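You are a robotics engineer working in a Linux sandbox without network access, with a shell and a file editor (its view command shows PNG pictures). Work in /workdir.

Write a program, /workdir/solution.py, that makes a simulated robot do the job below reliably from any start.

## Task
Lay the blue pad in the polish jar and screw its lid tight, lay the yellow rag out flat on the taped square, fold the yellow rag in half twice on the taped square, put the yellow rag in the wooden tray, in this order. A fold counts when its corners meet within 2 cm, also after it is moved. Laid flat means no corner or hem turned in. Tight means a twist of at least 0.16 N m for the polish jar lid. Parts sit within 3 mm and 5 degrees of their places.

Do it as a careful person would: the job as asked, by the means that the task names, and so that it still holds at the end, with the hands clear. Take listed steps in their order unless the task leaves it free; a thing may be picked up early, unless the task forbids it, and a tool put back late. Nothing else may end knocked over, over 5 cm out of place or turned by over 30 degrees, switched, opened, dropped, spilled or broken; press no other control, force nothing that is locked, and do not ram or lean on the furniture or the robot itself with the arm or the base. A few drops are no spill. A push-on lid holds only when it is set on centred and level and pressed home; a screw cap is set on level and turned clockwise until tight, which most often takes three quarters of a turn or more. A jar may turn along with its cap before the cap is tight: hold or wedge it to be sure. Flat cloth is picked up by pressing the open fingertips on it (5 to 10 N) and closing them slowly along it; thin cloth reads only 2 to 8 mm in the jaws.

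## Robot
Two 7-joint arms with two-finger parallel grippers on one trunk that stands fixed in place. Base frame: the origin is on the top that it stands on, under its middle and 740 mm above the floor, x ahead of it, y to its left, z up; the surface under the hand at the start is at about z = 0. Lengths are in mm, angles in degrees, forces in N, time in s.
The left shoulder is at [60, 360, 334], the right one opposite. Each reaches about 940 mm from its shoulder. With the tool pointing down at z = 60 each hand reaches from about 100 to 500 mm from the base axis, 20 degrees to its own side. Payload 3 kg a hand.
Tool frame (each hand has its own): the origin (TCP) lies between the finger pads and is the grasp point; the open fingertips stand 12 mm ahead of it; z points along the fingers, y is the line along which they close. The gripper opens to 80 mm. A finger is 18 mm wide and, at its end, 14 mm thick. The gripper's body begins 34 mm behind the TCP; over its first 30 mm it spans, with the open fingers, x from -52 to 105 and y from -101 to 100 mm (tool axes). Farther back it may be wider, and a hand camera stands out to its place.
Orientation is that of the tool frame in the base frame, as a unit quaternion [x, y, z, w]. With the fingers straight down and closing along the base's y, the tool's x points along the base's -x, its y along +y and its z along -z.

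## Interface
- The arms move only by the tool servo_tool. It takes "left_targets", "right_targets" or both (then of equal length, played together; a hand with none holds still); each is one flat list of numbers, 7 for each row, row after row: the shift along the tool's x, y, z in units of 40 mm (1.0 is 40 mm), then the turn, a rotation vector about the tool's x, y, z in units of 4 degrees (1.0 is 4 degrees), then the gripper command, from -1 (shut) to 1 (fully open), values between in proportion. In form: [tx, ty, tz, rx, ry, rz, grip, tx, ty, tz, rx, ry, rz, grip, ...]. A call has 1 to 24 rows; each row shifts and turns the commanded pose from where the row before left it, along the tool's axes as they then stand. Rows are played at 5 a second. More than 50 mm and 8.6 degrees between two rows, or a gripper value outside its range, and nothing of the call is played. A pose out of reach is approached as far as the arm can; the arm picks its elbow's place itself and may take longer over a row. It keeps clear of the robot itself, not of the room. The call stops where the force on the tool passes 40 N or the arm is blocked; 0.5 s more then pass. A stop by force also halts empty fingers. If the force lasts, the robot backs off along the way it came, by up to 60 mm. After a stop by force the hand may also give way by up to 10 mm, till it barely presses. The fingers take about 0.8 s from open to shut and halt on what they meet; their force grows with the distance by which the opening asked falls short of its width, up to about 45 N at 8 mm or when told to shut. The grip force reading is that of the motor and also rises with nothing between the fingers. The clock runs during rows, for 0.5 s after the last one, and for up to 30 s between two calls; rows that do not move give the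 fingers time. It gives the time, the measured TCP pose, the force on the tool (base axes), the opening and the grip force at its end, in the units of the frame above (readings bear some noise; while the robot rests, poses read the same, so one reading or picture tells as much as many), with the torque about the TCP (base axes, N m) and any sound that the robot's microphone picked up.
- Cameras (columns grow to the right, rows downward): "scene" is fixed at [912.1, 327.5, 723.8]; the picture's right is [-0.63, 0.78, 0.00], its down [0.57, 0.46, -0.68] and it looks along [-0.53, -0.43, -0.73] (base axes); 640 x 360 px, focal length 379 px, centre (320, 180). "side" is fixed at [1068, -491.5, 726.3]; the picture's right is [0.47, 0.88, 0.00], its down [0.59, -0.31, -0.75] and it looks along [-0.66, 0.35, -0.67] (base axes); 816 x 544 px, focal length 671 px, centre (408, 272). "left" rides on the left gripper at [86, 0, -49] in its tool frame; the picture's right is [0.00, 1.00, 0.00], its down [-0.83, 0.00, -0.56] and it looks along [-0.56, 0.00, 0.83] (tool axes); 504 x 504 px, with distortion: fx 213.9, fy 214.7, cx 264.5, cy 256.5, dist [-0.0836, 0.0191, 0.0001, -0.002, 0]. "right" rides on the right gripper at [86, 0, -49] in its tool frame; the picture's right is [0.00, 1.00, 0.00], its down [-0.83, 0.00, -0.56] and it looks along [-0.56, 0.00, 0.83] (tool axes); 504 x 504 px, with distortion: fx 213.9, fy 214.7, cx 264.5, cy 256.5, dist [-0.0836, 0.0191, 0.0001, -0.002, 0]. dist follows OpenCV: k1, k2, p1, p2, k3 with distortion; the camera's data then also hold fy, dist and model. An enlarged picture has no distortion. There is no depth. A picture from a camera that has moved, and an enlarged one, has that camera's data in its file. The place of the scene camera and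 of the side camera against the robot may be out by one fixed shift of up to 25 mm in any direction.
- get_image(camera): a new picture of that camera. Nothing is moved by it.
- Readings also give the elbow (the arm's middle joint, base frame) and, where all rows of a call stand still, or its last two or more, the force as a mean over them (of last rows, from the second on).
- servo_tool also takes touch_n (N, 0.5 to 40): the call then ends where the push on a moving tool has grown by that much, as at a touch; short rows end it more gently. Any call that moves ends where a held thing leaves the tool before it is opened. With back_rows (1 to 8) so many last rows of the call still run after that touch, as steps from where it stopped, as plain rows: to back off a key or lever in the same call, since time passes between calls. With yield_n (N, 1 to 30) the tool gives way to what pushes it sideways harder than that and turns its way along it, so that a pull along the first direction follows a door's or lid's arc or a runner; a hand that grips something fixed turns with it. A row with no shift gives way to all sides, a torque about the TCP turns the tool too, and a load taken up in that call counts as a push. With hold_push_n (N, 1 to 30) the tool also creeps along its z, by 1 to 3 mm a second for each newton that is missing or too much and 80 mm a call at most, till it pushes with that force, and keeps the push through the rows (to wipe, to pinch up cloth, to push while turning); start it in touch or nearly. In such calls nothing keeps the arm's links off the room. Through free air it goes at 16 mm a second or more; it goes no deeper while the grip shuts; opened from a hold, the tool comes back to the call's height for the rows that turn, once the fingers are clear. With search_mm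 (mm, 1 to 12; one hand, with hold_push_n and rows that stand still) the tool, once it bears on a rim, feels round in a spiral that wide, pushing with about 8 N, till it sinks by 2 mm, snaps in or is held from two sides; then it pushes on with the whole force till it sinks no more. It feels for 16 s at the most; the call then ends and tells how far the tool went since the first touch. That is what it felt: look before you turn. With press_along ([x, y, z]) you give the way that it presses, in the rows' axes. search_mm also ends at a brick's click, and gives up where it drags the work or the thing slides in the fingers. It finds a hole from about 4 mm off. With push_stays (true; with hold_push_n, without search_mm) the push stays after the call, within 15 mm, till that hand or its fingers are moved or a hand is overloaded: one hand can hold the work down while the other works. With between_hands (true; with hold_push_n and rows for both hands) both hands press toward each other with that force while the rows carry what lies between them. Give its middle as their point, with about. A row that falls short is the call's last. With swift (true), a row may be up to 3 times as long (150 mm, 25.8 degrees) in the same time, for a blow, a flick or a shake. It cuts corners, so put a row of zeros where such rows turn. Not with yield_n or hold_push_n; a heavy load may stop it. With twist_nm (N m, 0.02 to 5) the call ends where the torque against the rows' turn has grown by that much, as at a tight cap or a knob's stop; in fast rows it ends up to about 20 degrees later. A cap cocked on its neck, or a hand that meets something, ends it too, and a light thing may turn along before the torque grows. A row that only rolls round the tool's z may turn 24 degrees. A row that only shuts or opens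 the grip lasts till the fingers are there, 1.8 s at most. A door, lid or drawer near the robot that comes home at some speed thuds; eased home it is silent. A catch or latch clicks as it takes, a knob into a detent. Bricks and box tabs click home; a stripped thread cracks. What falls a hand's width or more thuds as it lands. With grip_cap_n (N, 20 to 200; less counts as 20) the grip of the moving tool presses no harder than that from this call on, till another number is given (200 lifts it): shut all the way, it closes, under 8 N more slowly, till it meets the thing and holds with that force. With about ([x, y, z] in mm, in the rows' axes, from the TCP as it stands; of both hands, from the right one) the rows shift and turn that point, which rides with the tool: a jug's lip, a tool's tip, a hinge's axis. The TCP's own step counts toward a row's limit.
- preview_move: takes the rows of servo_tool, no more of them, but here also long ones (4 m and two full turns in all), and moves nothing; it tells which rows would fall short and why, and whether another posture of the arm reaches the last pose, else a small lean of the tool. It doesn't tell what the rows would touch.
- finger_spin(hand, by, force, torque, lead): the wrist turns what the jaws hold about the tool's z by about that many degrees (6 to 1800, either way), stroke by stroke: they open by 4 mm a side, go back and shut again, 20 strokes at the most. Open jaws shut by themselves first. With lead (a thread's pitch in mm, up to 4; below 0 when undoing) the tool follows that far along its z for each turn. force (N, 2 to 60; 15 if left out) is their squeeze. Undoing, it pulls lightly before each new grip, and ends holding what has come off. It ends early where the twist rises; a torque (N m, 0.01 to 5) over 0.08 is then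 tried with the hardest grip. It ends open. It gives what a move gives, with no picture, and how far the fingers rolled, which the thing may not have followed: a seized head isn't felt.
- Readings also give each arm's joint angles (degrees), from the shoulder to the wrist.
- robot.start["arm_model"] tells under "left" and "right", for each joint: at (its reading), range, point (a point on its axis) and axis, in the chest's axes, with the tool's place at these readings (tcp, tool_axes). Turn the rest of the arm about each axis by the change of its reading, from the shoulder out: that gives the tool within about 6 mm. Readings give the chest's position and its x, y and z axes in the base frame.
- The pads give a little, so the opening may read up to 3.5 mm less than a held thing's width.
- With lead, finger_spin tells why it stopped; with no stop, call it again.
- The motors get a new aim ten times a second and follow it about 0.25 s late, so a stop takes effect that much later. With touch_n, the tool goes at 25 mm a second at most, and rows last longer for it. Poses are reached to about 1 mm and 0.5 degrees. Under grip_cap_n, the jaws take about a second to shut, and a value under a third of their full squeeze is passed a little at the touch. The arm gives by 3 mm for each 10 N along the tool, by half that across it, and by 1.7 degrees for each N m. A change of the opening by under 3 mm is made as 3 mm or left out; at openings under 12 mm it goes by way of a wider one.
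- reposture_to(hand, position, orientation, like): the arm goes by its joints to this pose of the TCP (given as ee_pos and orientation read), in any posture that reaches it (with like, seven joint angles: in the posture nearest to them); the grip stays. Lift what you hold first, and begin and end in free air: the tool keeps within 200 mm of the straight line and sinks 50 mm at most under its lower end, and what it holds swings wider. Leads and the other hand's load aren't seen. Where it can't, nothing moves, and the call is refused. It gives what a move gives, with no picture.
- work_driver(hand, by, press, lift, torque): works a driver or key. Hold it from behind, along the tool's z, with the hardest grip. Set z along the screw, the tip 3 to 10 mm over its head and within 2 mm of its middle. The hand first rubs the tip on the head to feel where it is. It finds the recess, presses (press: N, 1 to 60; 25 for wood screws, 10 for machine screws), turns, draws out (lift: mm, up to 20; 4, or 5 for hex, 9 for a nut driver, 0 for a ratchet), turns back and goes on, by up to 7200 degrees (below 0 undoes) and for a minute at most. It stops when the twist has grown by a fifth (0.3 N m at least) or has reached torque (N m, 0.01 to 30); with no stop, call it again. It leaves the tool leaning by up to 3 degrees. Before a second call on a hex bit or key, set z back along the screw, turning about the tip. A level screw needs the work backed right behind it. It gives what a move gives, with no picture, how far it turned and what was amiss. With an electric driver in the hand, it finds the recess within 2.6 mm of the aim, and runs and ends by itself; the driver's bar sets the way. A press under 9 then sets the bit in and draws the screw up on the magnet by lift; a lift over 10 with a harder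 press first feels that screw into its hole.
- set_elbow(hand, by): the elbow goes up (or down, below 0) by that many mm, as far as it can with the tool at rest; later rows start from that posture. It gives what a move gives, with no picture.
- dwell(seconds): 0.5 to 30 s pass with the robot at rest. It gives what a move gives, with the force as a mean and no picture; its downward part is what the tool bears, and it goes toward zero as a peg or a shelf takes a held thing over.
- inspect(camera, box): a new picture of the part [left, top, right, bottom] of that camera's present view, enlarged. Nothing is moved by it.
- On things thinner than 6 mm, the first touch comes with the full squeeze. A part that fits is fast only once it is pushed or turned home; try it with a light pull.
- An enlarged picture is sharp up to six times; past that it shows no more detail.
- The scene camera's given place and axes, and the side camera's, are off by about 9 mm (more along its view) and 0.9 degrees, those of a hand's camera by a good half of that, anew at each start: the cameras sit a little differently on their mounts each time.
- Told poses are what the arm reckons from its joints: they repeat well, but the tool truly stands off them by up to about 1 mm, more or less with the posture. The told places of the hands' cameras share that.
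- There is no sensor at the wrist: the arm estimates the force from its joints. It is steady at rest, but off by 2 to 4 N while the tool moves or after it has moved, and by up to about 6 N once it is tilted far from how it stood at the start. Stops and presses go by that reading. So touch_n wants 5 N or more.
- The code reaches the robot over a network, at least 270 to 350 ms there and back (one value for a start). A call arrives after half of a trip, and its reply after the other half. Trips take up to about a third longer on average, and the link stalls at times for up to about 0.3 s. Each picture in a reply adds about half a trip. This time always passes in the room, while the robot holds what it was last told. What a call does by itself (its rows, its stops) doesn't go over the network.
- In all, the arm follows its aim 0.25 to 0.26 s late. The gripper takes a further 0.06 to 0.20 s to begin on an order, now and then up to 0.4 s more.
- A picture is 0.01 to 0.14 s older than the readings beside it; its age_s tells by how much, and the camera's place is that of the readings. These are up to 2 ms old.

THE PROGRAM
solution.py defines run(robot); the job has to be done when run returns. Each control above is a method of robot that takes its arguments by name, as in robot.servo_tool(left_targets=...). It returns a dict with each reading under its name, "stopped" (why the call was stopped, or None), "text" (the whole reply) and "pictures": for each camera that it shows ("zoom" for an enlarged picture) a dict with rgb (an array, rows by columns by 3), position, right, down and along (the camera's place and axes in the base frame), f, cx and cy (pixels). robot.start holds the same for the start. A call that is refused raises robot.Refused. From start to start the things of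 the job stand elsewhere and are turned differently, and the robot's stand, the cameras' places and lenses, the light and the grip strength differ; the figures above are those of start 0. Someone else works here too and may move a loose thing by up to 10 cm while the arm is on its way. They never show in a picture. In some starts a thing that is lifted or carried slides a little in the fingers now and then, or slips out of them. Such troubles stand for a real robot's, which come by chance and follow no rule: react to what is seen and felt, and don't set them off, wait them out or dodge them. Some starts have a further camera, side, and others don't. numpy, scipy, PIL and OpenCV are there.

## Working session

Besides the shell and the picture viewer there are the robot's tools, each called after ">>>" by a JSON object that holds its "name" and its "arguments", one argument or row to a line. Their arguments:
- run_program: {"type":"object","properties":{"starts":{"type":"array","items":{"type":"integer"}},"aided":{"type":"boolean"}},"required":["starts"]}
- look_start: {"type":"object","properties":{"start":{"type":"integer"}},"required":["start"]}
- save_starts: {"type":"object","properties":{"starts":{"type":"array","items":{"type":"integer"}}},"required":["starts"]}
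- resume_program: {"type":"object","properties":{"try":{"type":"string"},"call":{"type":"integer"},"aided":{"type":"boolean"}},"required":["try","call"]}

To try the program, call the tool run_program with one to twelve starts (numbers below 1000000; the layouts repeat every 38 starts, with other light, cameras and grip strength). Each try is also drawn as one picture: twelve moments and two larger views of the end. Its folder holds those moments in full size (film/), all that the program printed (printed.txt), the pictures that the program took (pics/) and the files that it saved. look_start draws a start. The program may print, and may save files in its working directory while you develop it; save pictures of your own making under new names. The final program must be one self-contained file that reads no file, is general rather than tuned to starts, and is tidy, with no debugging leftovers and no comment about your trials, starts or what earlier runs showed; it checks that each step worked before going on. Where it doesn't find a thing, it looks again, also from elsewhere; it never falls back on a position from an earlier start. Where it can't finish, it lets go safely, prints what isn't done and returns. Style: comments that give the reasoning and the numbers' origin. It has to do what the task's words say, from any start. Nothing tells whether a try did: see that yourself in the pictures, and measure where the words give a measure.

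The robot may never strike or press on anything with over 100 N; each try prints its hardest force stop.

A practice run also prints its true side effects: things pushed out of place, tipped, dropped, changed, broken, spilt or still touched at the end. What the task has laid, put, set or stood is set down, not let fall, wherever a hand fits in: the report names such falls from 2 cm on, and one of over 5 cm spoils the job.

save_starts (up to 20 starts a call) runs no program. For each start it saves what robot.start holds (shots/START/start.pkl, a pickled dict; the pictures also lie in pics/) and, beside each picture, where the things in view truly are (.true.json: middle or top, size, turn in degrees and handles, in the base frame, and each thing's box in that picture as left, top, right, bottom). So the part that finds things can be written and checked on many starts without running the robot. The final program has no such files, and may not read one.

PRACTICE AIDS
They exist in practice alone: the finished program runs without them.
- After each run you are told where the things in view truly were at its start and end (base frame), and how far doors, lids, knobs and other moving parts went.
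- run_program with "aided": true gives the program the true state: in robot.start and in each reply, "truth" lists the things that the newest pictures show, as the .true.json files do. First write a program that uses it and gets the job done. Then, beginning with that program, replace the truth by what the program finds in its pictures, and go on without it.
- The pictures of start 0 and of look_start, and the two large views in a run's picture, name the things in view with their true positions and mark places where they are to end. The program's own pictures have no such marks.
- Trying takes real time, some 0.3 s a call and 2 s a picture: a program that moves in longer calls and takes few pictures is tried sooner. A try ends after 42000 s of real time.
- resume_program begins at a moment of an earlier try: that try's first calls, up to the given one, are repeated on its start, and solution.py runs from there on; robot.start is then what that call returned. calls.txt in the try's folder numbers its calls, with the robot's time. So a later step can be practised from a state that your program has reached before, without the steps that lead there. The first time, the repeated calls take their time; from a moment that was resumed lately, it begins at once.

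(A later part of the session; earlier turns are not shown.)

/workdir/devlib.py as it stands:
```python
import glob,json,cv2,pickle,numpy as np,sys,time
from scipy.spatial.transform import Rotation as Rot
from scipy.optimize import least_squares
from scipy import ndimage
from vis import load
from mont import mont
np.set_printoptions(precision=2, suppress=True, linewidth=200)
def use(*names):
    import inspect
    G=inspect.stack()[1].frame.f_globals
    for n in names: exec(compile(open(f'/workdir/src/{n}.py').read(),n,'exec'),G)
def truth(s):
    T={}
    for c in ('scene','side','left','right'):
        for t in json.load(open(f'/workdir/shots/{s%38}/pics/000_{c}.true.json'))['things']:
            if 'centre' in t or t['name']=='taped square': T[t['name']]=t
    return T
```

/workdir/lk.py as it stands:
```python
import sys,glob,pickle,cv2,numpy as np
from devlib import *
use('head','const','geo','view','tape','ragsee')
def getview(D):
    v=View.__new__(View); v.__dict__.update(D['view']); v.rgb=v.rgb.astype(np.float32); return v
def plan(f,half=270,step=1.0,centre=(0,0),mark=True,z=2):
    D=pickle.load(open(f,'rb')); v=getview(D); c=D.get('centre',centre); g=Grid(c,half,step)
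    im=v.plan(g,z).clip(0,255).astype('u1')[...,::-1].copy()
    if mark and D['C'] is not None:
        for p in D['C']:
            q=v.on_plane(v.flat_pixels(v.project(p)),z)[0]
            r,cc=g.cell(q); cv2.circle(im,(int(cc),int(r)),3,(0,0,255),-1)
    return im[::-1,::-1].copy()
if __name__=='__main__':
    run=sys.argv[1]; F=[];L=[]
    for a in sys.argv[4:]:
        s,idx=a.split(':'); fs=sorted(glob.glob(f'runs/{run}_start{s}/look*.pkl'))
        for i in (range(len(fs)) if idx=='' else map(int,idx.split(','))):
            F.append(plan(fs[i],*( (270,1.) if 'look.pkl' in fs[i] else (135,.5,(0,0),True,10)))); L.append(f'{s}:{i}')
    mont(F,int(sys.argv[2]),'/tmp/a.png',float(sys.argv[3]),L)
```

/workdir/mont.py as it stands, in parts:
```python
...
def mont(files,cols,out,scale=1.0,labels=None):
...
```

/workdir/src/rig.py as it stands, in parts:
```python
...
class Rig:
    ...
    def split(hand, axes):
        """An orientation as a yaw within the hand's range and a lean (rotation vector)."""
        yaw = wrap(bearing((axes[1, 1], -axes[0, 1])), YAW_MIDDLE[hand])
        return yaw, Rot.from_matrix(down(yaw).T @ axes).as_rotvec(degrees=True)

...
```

>>> {"name": "run_program", "arguments": {
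  "starts": [112,113,114,115,116,117,118,119,120,123,125,126],
  "aided": true
}}

```text
start 112: the program ran to its end; ended at 527 s after 211 calls; force stops 0; side effects: none; picture: runs/048_start112/film.png
truly, at the start (base frame, mm): polish jar middle [444.0, 168.0, 38.0], turned 173.0 degrees; blue polish pad middle [523.0, 158.0, 20.0], turned 173.0 degrees; polish jar lid middle [644.0, 131.0, 17.0], turned 31.0 degrees; yellow rag middle [472.0, -135.0, 19.0], its own corners [[579.0, -167.0, 1.0], [546.0, -86.0, 1.0], [496.0, -42.0, 24.0], [334.0, -226.0, 2.0]], 29% lying open; taped square top [480.0, -140.0, 0.0], turned 90.0 degrees; wooden tray top [468.0, -499.0, 6.0], turned 88.0 degrees; polish board middle [523.0, 158.0, 6.0], turned 173.0 degrees; wooden tray middle [468.0, -499.0, 20.0], turned 88.0 degrees
truly, at the end (base frame, mm): polish jar middle [447.0, 175.0, 38.0], turned 121.0 degrees; blue polish pad middle [448.0, 177.0, 53.0], turned 6.0 degrees; polish jar lid middle [447.0, 175.0, 60.0], turned -37.0 degrees; yellow rag middle [470.0, -516.0, 11.0], its own corners [[397.0, -418.0, 8.0], [401.0, -414.0, 8.0], [411.0, -410.0, 14.0], [424.0, -424.0, 16.0]], 26% lying open; taped square top [480.0, -140.0, 0.0], turned 90.0 degrees; wooden tray top [468.0, -501.0, 6.0], turned 88.0 degrees; wooden tray middle [468.0, -501.0, 20.0], turned 88.0 degrees; polish board middle [524.0, 158.0, 6.0], turned 173.0 degrees

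start 113: the program ran to its end; ended at 843 s after 312 calls; force stops 0; side effects: none; picture: runs/048_start113/film.png
truly, at the start (base frame, mm): polish jar middle [485.0, 113.0, 38.0], turned 177.0 degrees; blue polish pad middle [565.0, 108.0, 20.0], turned 177.0 degrees; polish jar lid middle [665.0, 104.0, 19.0], turned 39.0 degrees; yellow rag middle [472.0, -185.0, 19.0], its own corners [[579.0, -217.0, 1.0], [546.0, -136.0, 1.0], [496.0, -92.0, 24.0], [334.0, -276.0, 2.0]], 29% lying open; taped square top [480.0, -190.0, 0.0], turned 90.0 degrees; wooden tray top [467.0, -553.0, 6.0], turned 85.0 degrees; polish board middle [565.0, 108.0, 6.0], turned 177.0 degrees; wooden tray middle [467.0, -553.0, 20.0], turned 85.0 degrees
truly, at the end (base frame, mm): polish jar middle [487.0, 113.0, 38.0], turned 127.0 degrees; blue polish pad middle [488.0, 112.0, 53.0], turned 32.0 degrees; polish jar lid middle [487.0, 113.0, 60.0], turned -58.0 degrees; yellow rag middle [415.0, -200.0, 3.0], its own corners [[331.0, -311.0, 8.0], [512.0, -356.0, 12.0], [579.0, -26.0, 2.0], [338.0, -21.0, 3.0]], 75% lying open; taped square top [480.0, -190.0, 0.0], turned 90.0 degrees; wooden tray top [466.0, -555.0, 6.0], turned 85.0 degrees; polish board middle [566.0, 107.0, 6.0], turned 176.0 degrees

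start 114: the program ran to its end; ended at 1002 s after 538 calls; force stops 2, the hardest at 40 N; side effects: none; picture: runs/048_start114/film.png
truly, at the start (base frame, mm): polish jar middle [467.0, 188.0, 38.0], turned 161.0 degrees; blue polish pad middle [542.0, 163.0, 20.0], turned 161.0 degrees; polish jar lid middle [649.0, 168.0, 16.0], turned 90.0 degrees; yellow rag middle [472.0, -135.0, 19.0], its own corners [[579.0, -167.0, 1.0], [546.0, -86.0, 1.0], [496.0, -42.0, 24.0], [334.0, -226.0, 2.0]], 29% lying open; taped square top [480.0, -140.0, 0.0], turned 90.0 degrees; wooden tray top [545.0, -499.0, 6.0], turned 83.0 degrees; wooden tray middle [545.0, -499.0, 20.0], turned 83.0 degrees; polish board middle [542.0, 163.0, 6.0], turned 161.0 degrees
truly, at the end (base frame, mm): polish jar middle [454.0, 190.0, 38.0], turned -89.0 degrees; blue polish pad middle [455.0, 190.0, 53.0], turned 167.0 degrees; polish jar lid middle [539.0, 176.0, 19.0], turned 135.0 degrees; yellow rag middle [472.0, -135.0, 19.0], its own corners [[579.0, -167.0, 1.0], [546.0, -86.0, 1.0], [496.0, -42.0, 24.0], [334.0, -226.0, 2.0]], 29% lying open; taped square top [480.0, -140.0, 0.0], turned 90.0 degrees; wooden tray top [545.0, -499.0, 6.0], turned 83.0 degrees; polish board middle [553.0, 147.0, 6.0], turned 157.0 degrees; wooden tray middle [545.0, -499.0, 20.0], turned 83.0 degrees

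start 115: the program ran to its end; ended at 822 s after 312 calls; force stops 0; side effects: none; picture: runs/048_start115/film.png
truly, at the start (base frame, mm): polish jar middle [427.0, 193.0, 38.0], turned 164.0 degrees; blue polish pad middle [635.0, 179.0, 15.0], turned 50.0 degrees; polish jar lid middle [605.0, 108.0, 15.0], turned 114.0 degrees; yellow rag middle [472.0, -135.0, 19.0], its own corners [[579.0, -167.0, 1.0], [546.0, -86.0, 1.0], [496.0, -42.0, 24.0], [334.0, -226.0, 2.0]], 29% lying open; taped square top [480.0, -140.0, 0.0], turned 90.0 degrees; wooden tray top [479.0, -508.0, 6.0], turned 102.0 degrees; polish board middle [504.0, 171.0, 6.0], turned 164.0 degrees; wooden tray middle [479.0, -508.0, 20.0], turned 102.0 degrees
truly, at the end (base frame, mm): polish jar middle [428.0, 193.0, 38.0], turned 122.0 degrees; blue polish pad middle [430.0, 193.0, 53.0], turned 39.0 degrees; polish jar lid middle [428.0, 193.0, 60.0], turned 91.0 degrees; yellow rag middle [488.0, -141.0, 2.0], its own corners [[313.0, 39.0, 5.0], [637.0, 35.0, 1.0], [662.0, -321.0, 8.0], [330.0, -332.0, 12.0]], 97% lying open; taped square top [480.0, -140.0, 0.0], turned 90.0 degrees; wooden tray top [480.0, -510.0, 6.0], turned 102.0 degrees; polish board middle [504.0, 170.0, 6.0], turned 164.0 degrees

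start 116: the program ran to its end; ended at 807 s after 304 calls; force stops 0; side effects: none; picture: runs/048_start116/film.png
truly, at the start (base frame, mm): polish jar middle [461.0, 175.0, 38.0], turned 174.0 degrees; blue polish pad middle [541.0, 166.0, 20.0], turned 174.0 degrees; polish jar lid middle [622.0, 178.0, 19.0], turned -51.0 degrees; yellow rag middle [472.0, -135.0, 19.0], its own corners [[579.0, -167.0, 1.0], [546.0, -86.0, 1.0], [496.0, -42.0, 24.0], [334.0, -226.0, 2.0]], 29% lying open; taped square top [480.0, -140.0, 0.0], turned 90.0 degrees; wooden tray top [473.0, -491.0, 6.0], turned 90.0 degrees; polish board middle [541.0, 166.0, 6.0], turned 174.0 degrees; wooden tray middle [473.0, -491.0, 20.0], turned 90.0 degrees
truly, at the end (base frame, mm): polish jar middle [462.0, 176.0, 38.0], turned 127.0 degrees; blue polish pad middle [464.0, 177.0, 53.0], turned 4.0 degrees; polish jar lid middle [462.0, 176.0, 60.0], turned -155.0 degrees; yellow rag middle [474.0, -142.0, 1.0], its own corners [[315.0, 52.0, 10.0], [630.0, 21.0, 1.0], [632.0, -341.0, 3.0], [298.0, -317.0, 6.0]], 99% lying open; taped square top [480.0, -140.0, 0.0], turned 90.0 degrees; wooden tray top [473.0, -491.0, 6.0], turned 90.0 degrees; polish board middle [542.0, 166.0, 6.0], turned 173.0 degrees

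start 117: the program ran to its end; ended at 807 s after 301 calls; force stops 1, the hardest at 40 N; side effects: none; picture: runs/048_start117/film.png
truly, at the start (base frame, mm): polish jar middle [451.0, 167.0, 38.0], turned 174.0 degrees; blue polish pad middle [530.0, 159.0, 20.0], turned 174.0 degrees; polish jar lid middle [632.0, 188.0, 16.0], turned -35.0 degrees; yellow rag middle [472.0, -135.0, 19.0], its own corners [[579.0, -167.0, 1.0], [546.0, -86.0, 1.0], [496.0, -42.0, 24.0], [334.0, -226.0, 2.0]], 29% lying open; taped square top [480.0, -140.0, 0.0], turned 90.0 degrees; wooden tray top [524.0, -503.0, 6.0], turned 92.0 degrees; polish board middle [530.0, 159.0, 6.0], turned 174.0 degrees; wooden tray middle [524.0, -503.0, 20.0], turned 92.0 degrees
truly, at the end (base frame, mm): polish jar middle [449.0, 166.0, 38.0], turned 132.0 degrees; blue polish pad middle [447.0, 167.0, 53.0], turned 11.0 degrees; polish jar lid middle [449.0, 166.0, 60.0], turned -162.0 degrees; yellow rag middle [478.0, -120.0, 4.0], its own corners [[395.0, -208.0, 10.0], [398.0, -207.0, 8.0], [405.0, -213.0, 1.0], [403.0, -210.0, 19.0]], 26% lying open; taped square top [480.0, -140.0, 0.0], turned 90.0 degrees; wooden tray top [525.0, -508.0, 6.0], turned 92.0 degrees; polish board middle [531.0, 159.0, 6.0], turned 174.0 degrees

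start 118: the program ran to its end; ended at 843 s after 345 calls; force stops 0; side effects: none; picture: runs/048_start118/film.png
truly, at the start (base frame, mm): polish jar middle [424.0, 187.0, 38.0], turned 173.0 degrees; blue polish pad middle [504.0, 177.0, 20.0], turned 173.0 degrees; polish jar lid middle [605.0, 199.0, 17.0], turned -16.0 degrees; yellow rag middle [472.0, -135.0, 19.0], its own corners [[579.0, -167.0, 1.0], [546.0, -86.0, 1.0], [496.0, -42.0, 24.0], [334.0, -226.0, 2.0]], 29% lying open; taped square top [480.0, -140.0, 0.0], turned 90.0 degrees; wooden tray top [534.0, -507.0, 6.0], turned 85.0 degrees; polish board middle [504.0, 177.0, 6.0], turned 173.0 degrees; wooden tray middle [534.0, -507.0, 20.0], turned 85.0 degrees
truly, at the end (base frame, mm): polish jar middle [429.0, 191.0, 38.0], turned 126.0 degrees; blue polish pad middle [429.0, 193.0, 53.0], turned 38.0 degrees; polish jar lid middle [429.0, 191.0, 60.0], turned -139.0 degrees; yellow rag middle [464.0, -166.0, 2.0], its own corners [[637.0, 9.0, 1.0], [334.0, 15.0, 12.0], [295.0, -276.0, 1.0], [619.0, -326.0, 1.0]], 91% lying open; taped square top [480.0, -140.0, 0.0], turned 90.0 degrees; wooden tray top [533.0, -512.0, 6.0], turned 85.0 degrees; polish board middle [504.0, 177.0, 6.0], turned 173.0 degrees

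start 119: the program ran to its end; ended at 834 s after 339 calls; force stops 0; side effects: none; picture: runs/048_start119/film.png
truly, at the start (base frame, mm): polish jar middle [460.0, 180.0, 38.0], turned 164.0 degrees; blue polish pad middle [537.0, 157.0, 20.0], turned 164.0 degrees; polish jar lid middle [650.0, 158.0, 15.0], turned -65.0 degrees; yellow rag middle [472.0, -135.0, 19.0], its own corners [[579.0, -167.0, 1.0], [546.0, -86.0, 1.0], [496.0, -42.0, 24.0], [334.0, -226.0, 2.0]], 29% lying open; taped square top [480.0, -140.0, 0.0], turned 90.0 degrees; wooden tray top [474.0, -490.0, 6.0], turned 93.0 degrees; polish board middle [537.0, 157.0, 6.0], turned 164.0 degrees; wooden tray middle [474.0, -490.0, 20.0], turned 93.0 degrees
truly, at the end (base frame, mm): polish jar middle [458.0, 178.0, 38.0], turned 128.0 degrees; blue polish pad middle [456.0, 178.0, 53.0], turned 20.0 degrees; polish jar lid middle [458.0, 178.0, 60.0], turned -140.0 degrees; yellow rag middle [481.0, -150.0, 2.0], its own corners [[671.0, -229.0, 7.0], [669.0, -226.0, 1.0], [291.0, -228.0, 1.0], [293.0, -232.0, 2.0]], 50% lying open; taped square top [480.0, -140.0, 0.0], turned 90.0 degrees; wooden tray top [474.0, -495.0, 6.0], turned 93.0 degrees; polish board middle [551.0, 143.0, 6.0], turned 169.0 degrees

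start 120: the program ran to its end; ended at 810 s after 298 calls; force stops 0; side effects: none; picture: runs/048_start120/film.png
truly, at the start (base frame, mm): polish jar middle [465.0, 148.0, 38.0], turned -163.0 degrees; blue polish pad middle [541.0, 171.0, 20.0], turned -163.0 degrees; polish jar lid middle [646.0, 196.0, 19.0], turned 62.0 degrees; yellow rag middle [472.0, -135.0, 19.0], its own corners [[579.0, -167.0, 1.0], [546.0, -86.0, 1.0], [496.0, -42.0, 24.0], [334.0, -226.0, 2.0]], 29% lying open; taped square top [480.0, -140.0, 0.0], turned 90.0 degrees; wooden tray top [526.0, -499.0, 6.0], turned 98.0 degrees; polish board middle [541.0, 171.0, 6.0], turned -163.0 degrees; wooden tray middle [526.0, -499.0, 20.0], turned 98.0 degrees
truly, at the end (base frame, mm): polish jar middle [464.0, 149.0, 38.0], turned 157.0 degrees; blue polish pad middle [463.0, 148.0, 53.0], turned 15.0 degrees; polish jar lid middle [464.0, 149.0, 60.0], turned -63.0 degrees; yellow rag middle [463.0, -169.0, 2.0], its own corners [[319.0, 36.0, 7.0], [649.0, -6.0, 10.0], [599.0, -368.0, 21.0], [295.0, -310.0, 16.0]], 96% lying open; taped square top [480.0, -140.0, 0.0], turned 90.0 degrees; wooden tray top [527.0, -501.0, 6.0], turned 99.0 degrees; polish board middle [542.0, 171.0, 6.0], turned -163.0 degrees

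start 123: the program ran to its end; ended at 827 s after 317 calls; force stops 1, the hardest at 40 N; side effects: none; picture: runs/048_start123/film.png
truly, at the start (base frame, mm): polish jar middle [483.0, 136.0, 38.0], turned 166.0 degrees; blue polish pad middle [561.0, 116.0, 20.0], turned 166.0 degrees; polish jar lid middle [617.0, 62.0, 19.0], turned -118.0 degrees; yellow rag middle [472.0, -185.0, 19.0], its own corners [[579.0, -217.0, 1.0], [546.0, -136.0, 1.0], [496.0, -92.0, 24.0], [334.0, -276.0, 2.0]], 29% lying open; taped square top [480.0, -190.0, 0.0], turned 90.0 degrees; wooden tray top [489.0, -533.0, 6.0], turned 89.0 degrees; polish board middle [561.0, 116.0, 6.0], turned 166.0 degrees; wooden tray middle [489.0, -533.0, 20.0], turned 89.0 degrees
truly, at the end (base frame, mm): polish jar middle [483.0, 135.0, 38.0], turned 117.0 degrees; blue polish pad middle [481.0, 136.0, 53.0], turned 3.0 degrees; polish jar lid middle [483.0, 135.0, 60.0], turned 117.0 degrees; yellow rag middle [514.0, -211.0, 2.0], its own corners [[707.0, -59.0, 7.0], [693.0, -327.0, 10.0], [339.0, -291.0, 3.0], [339.0, -53.0, 13.0]], 88% lying open; taped square top [480.0, -190.0, 0.0], turned 90.0 degrees; wooden tray top [489.0, -533.0, 6.0], turned 89.0 degrees; polish board middle [561.0, 116.0, 6.0], turned 165.0 degrees

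start 125: the program ran to its end; ended at 817 s after 298 calls; force stops 1, the hardest at 40 N; side effects: none; picture: runs/048_start125/film.png
truly, at the start (base frame, mm): polish jar middle [447.0, 170.0, 38.0], turned 173.0 degrees; blue polish pad middle [527.0, 161.0, 20.0], turned 173.0 degrees; polish jar lid middle [599.0, 118.0, 19.0], turned 31.0 degrees; yellow rag middle [422.0, -135.0, 19.0], its own corners [[529.0, -167.0, 1.0], [496.0, -86.0, 1.0], [446.0, -42.0, 24.0], [284.0, -226.0, 2.0]], 29% lying open; taped square top [430.0, -140.0, 0.0], turned 90.0 degrees; wooden tray top [515.0, -494.0, 6.0], turned 86.0 degrees; wooden tray middle [515.0, -494.0, 20.0], turned 86.0 degrees; polish board middle [527.0, 161.0, 6.0], turned 173.0 degrees
truly, at the end (base frame, mm): polish jar middle [448.0, 170.0, 38.0], turned 131.0 degrees; blue polish pad middle [448.0, 171.0, 53.0], turned 8.0 degrees; polish jar lid middle [448.0, 170.0, 60.0], turned -94.0 degrees; yellow rag middle [368.0, -122.0, 11.0], its own corners [[386.0, -148.0, 3.0], [294.0, -16.0, 1.0], [348.0, -312.0, 3.0], [567.0, -183.0, 10.0]], 37% lying open; taped square top [430.0, -140.0, 0.0], turned 90.0 degrees; wooden tray top [515.0, -496.0, 6.0], turned 86.0 degrees; polish board middle [527.0, 160.0, 6.0], turned 173.0 degrees

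start 126: the program ran to its end; ended at 831 s after 304 calls; force stops 0; side effects: none; picture: runs/048_start126/film.png
truly, at the start (base frame, mm): polish jar middle [427.0, 194.0, 38.0], turned 166.0 degrees; blue polish pad middle [505.0, 175.0, 20.0], turned 166.0 degrees; polish jar lid middle [603.0, 127.0, 17.0], turned -44.0 degrees; yellow rag middle [422.0, -135.0, 19.0], its own corners [[529.0, -167.0, 1.0], [496.0, -86.0, 1.0], [446.0, -42.0, 24.0], [284.0, -226.0, 2.0]], 29% lying open; taped square top [430.0, -140.0, 0.0], turned 90.0 degrees; wooden tray top [465.0, -496.0, 6.0], turned 97.0 degrees; polish board middle [505.0, 175.0, 6.0], turned 166.0 degrees; wooden tray middle [465.0, -496.0, 20.0], turned 97.0 degrees
truly, at the end (base frame, mm): polish jar middle [428.0, 195.0, 38.0], turned 130.0 degrees; blue polish pad middle [428.0, 195.0, 53.0], turned -32.0 degrees; polish jar lid middle [428.0, 195.0, 59.0], turned -73.0 degrees; yellow rag middle [335.0, -159.0, 7.0], its own corners [[286.0, -248.0, 1.0], [530.0, -161.0, 7.0], [302.0, 70.0, 3.0], [404.0, -155.0, 2.0]], 50% lying open; taped square top [430.0, -140.0, 0.0], turned 90.0 degrees; wooden tray top [465.0, -496.0, 6.0], turned 97.0 degrees; polish board middle [505.0, 175.0, 6.0], turned 166.0 degrees
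```

```bash
cd /workdir; python sp.py 048; grep -h -E "DONE|Not done|Traceback" runs/048_start*/log.txt | tr '\n' ' '
```

```text
112 x295>F.87/s4/z6 R349>F.99/s6/z5 L309>F1.00/s6/z4 L368>F1.00/s23/z35 R307>F1.00/s5/z3 fold1:52>H2/s4 fold2>Q15/s3 ?>Q28/s5
113 x293>F.95/s6/z25 R-!arm>F.95/s6/z25 L369>F1.00/s4/z3 fold1:52*>H6/s4 fold2>Q12/s2 ?>Q43/s18 ?>Q43/s3 ?>Q43/s15 shake>H39/s26 x378>C73 x392>C88 x392>C46 x389>C44 x384>C48 shake>C50 x337>C93
114
115 x298>F.95/s7/z29 R372>F.98/s6/z2 L326>F1.00/s6/z4 R371>F.99/s5/z2 fold1:52>H7/s3 fold2*>Q17/s3 ?>Q38/s16 ?>Q38/s9 ?>Q38/s15 shake>C57 x372>C66 x335*!reach>C88 x362>F.95/s24/z26 R334>F.99/s15/z13 R349>F.98/s17/z11 L330>F.98/s15/z11 L359>F.97/s17/z12
116 x299>F.99/s5/z7 R369>F.99/s5/z3 fold1:52>H9/s3 fold2>C36 shake>C38 x384>C61 shake>C61 x227!arm>C83 x273>C91 x263*!arm>C105 L364>F.99/s8/z13 L316>F1.00/s6/z10 R365>F1.00/s12/z9 L335>F.99/s9/z8 L360>F.99/s11/z10
117 x299>F.98/s9/z9 R373>F.99/s6/z3 fold1:52>H8/s3 fold2>Q18/s3 ?>Q43/s22 ?>Q43/s5 ?>Q43/s22 shake>H58/s46 x391*!F>C86 x370>F.99/s7/z20 L325>F.97/s5/z19 L369>F1.00/s3/z18 L326>F1.00/s7/z18 R371>F1.00/s6/z17 fold1:52>H4/s3 fold2>Q18/s2
118 x298>F.97/s5/z9 R369>F.99/s5/z4 L329>F1.00/s5/z2 L379>F1.00/s13/z10 R331>F1.00/s3/z3 fold1:52>H5/s3 fold2>Q13/s5 ?>Q19/s9 ?>Q19/s6 ?>Q19/s11 shake>C46 x357>C92 x292*>F.92/s4/z1 L315>F.91/s17/z12
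119 x297>F.98/s10/z14 R332**>F.99/s8/z15 L-***>F.95/s10/z18 R317>F1.00/s5/z4 fold1:52>H2/s3 fold2>Q13/s2 ?>Q19/s5 ?>Q19/s8 ?>Q19/s6 shake*>C44 x317>C98 L333**>F.98/s8/z7 L318>F.98/s5/z5 fold1:52>H4/s3
120 x298>F.94/s17/z16 R349>F.99/s7/z1 R326>F.99/s6/z1 R361>F1.00/s4/z8 fold1:52>H5/s5 fold2>Q20/s3 ?>Q52/s17 ?>Q52/s5 ?>Q52/s14 shake>C52 x396>C52 x-***>C52 x279>F.86/s33/z26 L309*>F.91/s13/z26 L324>F1.00/s8/z21 L343*>F.96/s10/z21
123 x295>F.98/s6/z13 L353!F>F1.00/s5/z4 fold1:52!arm>H2/s3 fold2>Q11/s2 ?>Q18/s6 shake>C40 x330>F.95/s21/z34 shake*>C53 x360**>C75 x273>C74 x397>C56 x358>C107 L249**!arm>F.88/s9/z13
125 x299>F.97/s4/z7 L343*>F.99/s4/z7 L325>F1.00/s5/z4 fold1:52>H5/s3 fold2>Q13/s3 ?>Q29/s7 ?>Q29/s7 ?>Q29/s8 shake>C59 x395**!F>C98 x394>C68 x391>C51 x390>C59 x367>C46 x396>C53 x393>C43
126 x294>F.94/s20/z29 R-!arm>F.94/s20/z29 R-!arm>F.94/s21/z29 R-!arm>F.94/s20/z29 R-!arm>F.94/s20/z29 R-!arm>F.94/s19/z29 R-!arm>F.94/s20/z29 R-!arm>F.94/s21/z29 R-!arm>F.94/s20/z29 R-!arm>F.94/s19/z29 R-!arm>F.94/s20/z29 R-!arm>F.94/s21/z29 R-!arm>F.94/s20/z29 R-!arm>F.94/s20/z29 shake>C38 x373>C97 shake>C46 x344>C90 x204*!arm>C46 x383>C59
JAR DONE t166 RAG DONE t523 JAR DONE t215 RAG DONE t841 Traceback (most recent call last): Not done: the pad in the jar and its lid tight; the rag laid flat, folded twice and put in the tray. Reason: the pad or the lid would not stay in place JAR DONE t153 RAG DONE t820 JAR DONE t153 RAG DONE t804 JAR DONE t156 RAG DONE t805 JAR DONE t267 RAG DONE t841 JAR DONE t244 RAG DONE t831 JAR DONE t154 RAG DONE t808 JAR DONE t196 RAG DONE t824 JAR DONE t159 RAG DONE t815 JAR DONE t161 RAG DONE t829 
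```

```bash
cd /workdir; for s in 112 113 117 118 119 123; do echo == $s; awk '/fold_second/{f=1} f' runs/048_start$s/log.txt | cut -c1-170 | head -14; done
```

```text
== 112
  STEP fold_second stalls 0 ext 186
   pinch z12.8 w5.9
  G w5.9 5.3
    repost l [-94,73,119,148,-57,90,-2] [15,-30,-4,154,-2,57,-47]
SEEN t491 [190,170,190,169] s3 A32.5 | Q u[7,0,-2,3] v[-4,0,6,3] max 15 z[1,1,9,7] top 14
  line 0.005
  STEP put_away stalls 0 ext 111
   pinch z14.3 w4.3
  scoop w4.3
SEEN t523 [178,198,161,181] s5 A32.4 | Q u[4,0,-4,9] v[-4,0,10,23] max 28 z[8,8,14,16] top 30
  TRAY inset 5 misfit 9.5
  line 0.013
RAG DONE t523
== 113
  STEP fold_second stalls 0 ext 170
   pinch z12.8 w5.7
  G w5.7 5.4
    repost l [-96,55,121,148,-46,76,-4] [22,-28,-4,152,-2,56,-40]
    repost r [46,3,-4,113,-22,85,-42] [21,3,20,113,-23,86,-42]
SEEN t460 [171,190,175,187] s2 A32.9 | Q u[10,0,-2,6] v[-2,0,2,-5] max 12 z[2,3,4,7] top 20
  line 0.004
  STEP put_away stalls 0 ext 115
   pinch z14.3 w3.6
  scoop w3.6
SEEN t493 [210,182,185,169] s18 A34.3 | Q u[8,0,-3,36] v[-3,0,1,-18] max 43 z[7,8,9,15] top 31
  TRAY inset 1 misfit 21.4
SEEN t497 [182,34,190,13] s3 A4.9 | Q u[-4,0,1,-22] v[-8,0,3,-34] max 43 z[7,8,9,15] top 31
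SEEN t501 [209,190,189,171] s15 A35.5 | Q u[-4,0,1,-22] v[-8,0,3,-34] max 43 z[7,8,9,15] top 31
== 117
  STEP fold_second stalls 0 ext 171
   pinch z12.8 w5.0
  G w5.0 4.3
    repost l [-34,-41,43,152,30,64,-73] [16,-31,-4,154,-2,56,-47]
SEEN t351 [170,190,175,187] s3 A33.0 | Q u[15,0,-3,5] v[0,0,-1,-6] max 18 z[1,1,6,8] top 20
  line 0.004
  STEP put_away stalls 0 ext 116
   pinch z14.3 w3.6
  scoop w3.6
SEEN t383 [216,179,185,174] s22 A34.7 | Q u[10,0,-2,36] v[2,0,-1,-20] max 43 z[7,7,16,21] top 35
  TRAY inset 2 misfit 26.6
    repost r [39,9,6,105,-21,89,-39] [23,9,23,105,-24,89,-38]
SEEN t388 [187,15,189,17] s5 A4.1 | Q u[2,0,-1,-19] v[-10,0,2,-37] max 43 z[7,7,16,21] top 35
SEEN t391 [217,188,187,177] s22 A36.2 | Q u[2,0,-1,-19] v[-10,0,2,-37] max 43 z[7,7,16,21] top 35
== 118
  STEP fold_second stalls 0 ext 187
   pinch z12.8 w5.3
  G w5.3 5.9
    repost l [-93,73,119,148,-57,90,-2] [9,-30,2,154,2,56,-50]
SEEN t615 [188,169,195,170] s5 A32.7 | Q u[6,0,-4,6] v[-6,0,1,-5] max 13 z[1,2,2,8] top 18
  line 0.006
  STEP put_away stalls 0 ext 111
   pinch z14.3 w4.4
  scoop w4.4
SEEN t646 [179,201,160,182] s9 A32.7 | Q u[1,0,-5,15] v[-6,0,8,6] max 19 z[7,9,13,16] top 37
  TRAY inset 0 misfit 11.9
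    repost r [41,9,5,105,-21,89,-40] [24,9,23,105,-24,89,-38]
SEEN t653 [163,41,166,10] s6 A4.8 | Q u[-6,0,8,5] v[-1,0,4,-15] max 19 z[7,9,13,16] top 37
SEEN t656 [182,203,162,189] s11 A33.9 | Q u[-6,0,8,5] v[-1,0,4,-15] max 19 z[7,9,13,16] top 37
== 119
  STEP fold_second stalls 0 ext 187
   pinch z12.8 w3.9
  G w3.9 5.7
    repost l [-97,69,119,148,-55,86,-4] [11,-31,1,154,0,56,-49]
SEEN t541 [189,169,192,170] s2 A32.6 | Q u[11,0,-1,6] v[-4,0,2,-4] max 13 z[4,4,5,10] top 15
  line 0.005
  STEP put_away stalls 0 ext 112
   pinch z14.3 w3.9
  scoop w3.9
SEEN t573 [176,194,163,183] s5 A32.2 | Q u[9,0,-3,12] v[-3,0,6,13] max 19 z[11,10,13,17] top 28
  TRAY inset 3 misfit 7.0
  line 0.034
    repost r [45,9,0,105,-21,89,-40] [24,10,22,105,-24,89,-38]
SEEN t581 [159,43,171,49] s8 A8.2 | Q u[-3,0,6,14] v[-9,0,3,-11] max 19 z[11,10,13,17] top 28
== 123
  STEP fold_second stalls 0 ext 169
   pinch z12.8 w5.6
  G w5.6 5.1
    repost l [-99,52,123,148,-43,72,-7] [11,-28,7,152,4,56,-45]
SEEN t412 [170,186,170,190] s2 A32.3 | Q u[7,0,-1,3] v[0,0,3,-1] max 11 z[1,2,8,11] top 16
  line 0.007
  STEP put_away stalls 0 ext 115
   pinch z14.3 w3.1
  scoop w3.1
    repost r [41,3,1,113,-22,85,-42] [24,3,18,113,-23,86,-42]
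SEEN t437 [166,191,167,183] s6 A31.6 | Q u[7,0,-1,16] v[-1,0,3,-4] max 18 z[1,2,7,11] top 25
  line 0.061
  STEP open_up stalls 0 ext 115
  shake right [-56,-46]
```

```bash
cd /workdir; cut -c1-150 runs/048_start114/log.txt | head -60; echo; awk '/JAR DONE/{f=1} f' runs/048_start126/log.txt | cut -c1-250 | head -20
```

```text
VAR tmax=800
SAW t30 jar [-13.7,328.1,64.1] t0 fit 0.56 err [-0.9,0.1,0.6] t0
SAW t40 pad [62.2,302.8,29.1] t2 fit 0.47 err [0.1,-0.4,1.1] t0
   last look pad 0.52 of 0.47
  gripped t55 [61.6,302.6,33.6] F[1,0,2] M0.04 w25.4 g6 
   last look jar 0.59 of 0.56
  cling 0.00
SAW t78 jar [-13.5,328.2,64.5] t1 fit 0.61 err [-0.7,0.1,1.0] t0
SAW t89 lid [170.9,309.6,22.6] t17 fit 0.45 err [0.2,0.3,-0.1] t20
   last look lid 0.53 of 0.45
  gripped t97 [170.5,311.1,23.3] F[1,1,1] M-0.06 w52.7 g43 
   last look jar 0.66 of 0.61
  set on 13.5 t107 [-12.6,327.1,78.0] F[-4,1,11] M-0.09 w52.7 g43 
  searched t124 [-13.5,325.9,77.6] F[1,1,7] M0.04 w52.7 g43 
  stroke t130 [-12.2,324.3,68.5] F[-1,-2,21] M-0.07 w52.7 g43 
  pressed t145 [-15.0,326.2,58.8] F[1,0,1] M-0.02 w24.2 g0 
    cut 147 stopped in row 9 (left hand): the force on the tool passed its limit at 40 N (the readings are from after the stop); the commanded pose is
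  tightened t147 [-13.0,324.1,24.4] F[0,2,2] M0.13 w24.2 g0 jar[-31,260,26] y-124 t0 pad[2,0,15] y-101 t0
SAW t160 lid [-18.2,282.2,24.3] t85 fit 0.21 err [-28.5,58.2,16.7] t180
SAW t169 jar [-14.3,291.5,59.9] t12 fit 0.14 err [22.0,40.4,9.0] t0
SAW t185 jar [-12.4,75.2,51.5] t15 fit 0.15 err [19.7,-173.5,0.8] t0
SAW t195 jar [16.5,64.6,37.2] t36 fit 0.23 err [42.1,-177.1,-9.3] t0
SAW t212 jar [-32.8,255.4,52.5] t0 fit 0.62 err [-0.3,0.4,1.0] t0
SAW t222 pad [-31.0,253.5,49.9] t1 fit 0.48 err [-0.4,-0.4,0.9] t0
   last look pad 0.57 of 0.48
  gripped t230 [-30.6,253.5,53.3] F[0,0,1] M0.03 w44.0 g44 
SAW t242 jar [-32.7,253.4,52.4] t0 fit 0.64 err [-0.0,0.2,0.9] t0
   last look jar 0.66 of 0.64
  gripped t251 [-32.9,253.5,37.0] F[1,0,0] M0.04 w51.5 g43 
SAW t269 jar [-11.1,322.3,64.4] t1 fit 0.63 err [-0.4,-0.1,0.9] t0
SAW t280 lid [15.8,209.1,39.0] t66 fit 0.15 err [-33.4,46.4,29.1] t180
SAW t299 lid [48.0,169.2,16.3] t4 fit 0.48 err [-0.8,0.1,2.3] t180
   last look lid 0.56 of 0.48
  gripped t309 [47.4,168.7,16.5] F[0,-1,2] M-0.09 w52.7 g43 
   last look jar 0.61 of 0.63
  set on 15.7 t320 [-10.8,321.4,80.1] F[-1,1,14] M-0.07 w52.7 g44 
  searched t337 [-9.9,321.9,79.5] F[-1,2,6] M-0.12 w52.7 g43 
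  stroke t345 [-8.6,319.7,78.5] F[-2,1,23] M-0.08 w52.7 g43 
  stroke t359 [-8.7,321.4,78.8] F[1,0,12] M0.09 w52.1 g43 
  pressed t369 [-8.5,321.6,89.2] F[-5,3,29] M-0.03 w23.9 g0 
  tightened t375 [-7.6,319.4,89.3] F[-4,1,31] M-0.06 w23.9 g0 jar[1,315,38] y130 t0 pad[-1,-1,15] y-101 t0 lid[-8,5,32] y-160 t180
SAW t387 lid [-9.4,320.4,79.0] t3 fit 0.48 err [-1.5,-0.5,2.0] t180
  LID height 14.6 tilt 2.8
   last look lid 0.56 of 0.48
  gripped t401 [-11.5,322.5,70.6] F[1,0,2] M-0.16 w52.7 g43 
SAW t419 jar [-3.5,322.1,64.3] t0 fit 0.61 err [0.1,-0.8,0.8] t0
SAW t429 lid [57.8,314.2,23.7] t1 fit 0.46 err [-0.4,0.1,-2.3] t180
   last look lid 0.41 of 0.46
  gripped t438 [57.9,314.6,24.9] F[-1,1,1] M-0.16 w52.7 g44 
   last look jar 0.59 of 0.61
  set on 11.6 t448 [-3.1,322.8,75.9] F[0,0,5] M-0.09 w52.7 g44 
  stroke t456 [-1.8,321.2,74.8] F[1,1,20] M0.03 w52.7 g43 
  stroke t473 [-2.7,321.8,72.7] F[0,1,10] M-0.06 w52.4 g42 
  pressed t484 [-2.0,321.9,89.4] F[-7,5,30] M0.02 w24.2 g0 
  tightened t489 [-1.2,320.6,89.7] F[1,2,30] M-0.15 w24.2 g0 jar[-5,322,38] y-140 t0 pad[1,-1,15] y-102 t0 lid[5,-1,32] y-142 t180
SAW t501 lid [-2.3,320.4,79.2] t3 fit 0.44 err [-0.4,-0.3,2.2] t180
  LID height 14.9 tilt 3.1
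   last look lid 0.58 of 0.44
  gripped t514 [-5.0,322.0,69.6] F[1,0,2] M-0.08 w53.3 g44 
    cut 518 stopped in row 6 (left hand): the force on the tool passed its limit at 40 N (the readings are from after the stop); the commanded pose is

JAR DONE t161
SEEN t181 [204,159,252,142] s32 A34.0 | C [[100,-26],[67,55],[17,99],[-145,-85]] top 62 0.29
  STEP open_up stalls 0 ext 152
  cost 64
  grips [4,96,-160] [-138,-76,48]
   pinch z12.8 w3.0 w1.9
  taut 294 F4 w3.0 1.9 > 3.0 1.8
    repost l [-105,71,126,156,-50,85,-4] [16,-41,-3,161,-2,60,-46]
    repost r [-53,-27,92,113,2,85,-56] [26,4,23,112,-20,89,-36]
SEEN t236 [359,300,374,333] s20 A116.5 | F [336,323,377,332] z[1,1,29,3] mid[1,9] top 29 0.94
  STEP open_up stalls 0 ext 202
  cost 22
  grips [-165,-156,49] [188,-133,142]
    cut 244 reach left hand out of reach, approached as far as the arm can: row 15 (row 15: the arm would meet the other arm; short by 31.0 mm and 5.0 degrees) [65,35,7,102,-5,44,119]
    cut 245 reach left hand out of reach, approached as far as the arm can: row 1 (row 1: the arm would meet the other arm; short by 41.0 mm and 0.0 degrees) [65,35,7,102,-5,44,119]
    cut 251 reach left hand out of reach, approached as far as the arm can: row 7 (row 7: the arm would meet the other arm; short by 18.0 mm and 1.0 degrees) [30,14,17,117,-6,50,74]
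SEEN t258 [360,300,373,333] s20 A116.4 | F [336,323,377,332] z[1,1,29,3] mid[1,9] top 29 0.94
  STEP open_up stalls 0 ext 201
  cost 23
  grips [-166,-157,48] [188,-133,142]
```

```bash
cd /workdir; cat > lv.py <<'EOF'
# lv.py run start:first:count ... : the looks of a run as one picture
import glob,sys
from lk import *
F=[];L=[]
for a in sys.argv[2:]:
    s,i,n=a.split(':'); fs=sorted(glob.glob(f'runs/{sys.argv[1]}_start{s}/look*_look.pkl'))[int(i):][:int(n)]
    F+=[plan(f,290,1.2) for f in fs]; L+=[s+':'+f[-11:-9] for f in fs]
mont(F,7,'/tmp/a.png',.5,L)
EOF
python lv.py 048 113:-7:7 125:-8:7 115:-7:7 116:-7:7; awk '/fold_second/{f=1} f' runs/048_start116/log.txt | cut -c1-200 | head -6; grep -h "set on" runs/04[28]_start*/log.txt | awk '{printf "%s ",$3}'; ls runs/048_start114/pics | sed -n 20,34p
```

```text
  STEP fold_second stalls 0 ext 170
   pinch z12.8 w6.1
  G w6.1 12.6
    repost l [-35,-42,43,152,31,64,-74] [14,-30,-3,154,-2,56,-47]
SEEN t358 [188,236,165,179] s12 A36.1 | C [[-76,-65],[-36,28],[-110,50],[-98,-58]] top 42 0.30
  STEP open_up stalls 0 ext 171
10.7 10.3 13.3 10.4 12.9 10.8 11.2 10.8 10.2 10.3 14.5 14.2 13.2 13.5 15.7 11.6 13.9 12.1 11.4 11.3 10.3 10.5 10.0 10.4 10.8 9.7 10.3 10.7 10.5 010_right.png
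015_left.json
015_left.png
018_zoom.json
018_zoom.png
021_zoom.json
021_zoom.png
023_zoom.json
023_zoom.png
025_zoom.json
025_zoom.png
028_zoom.json
028_zoom.png
030_zoom.json
030_zoom.png
```

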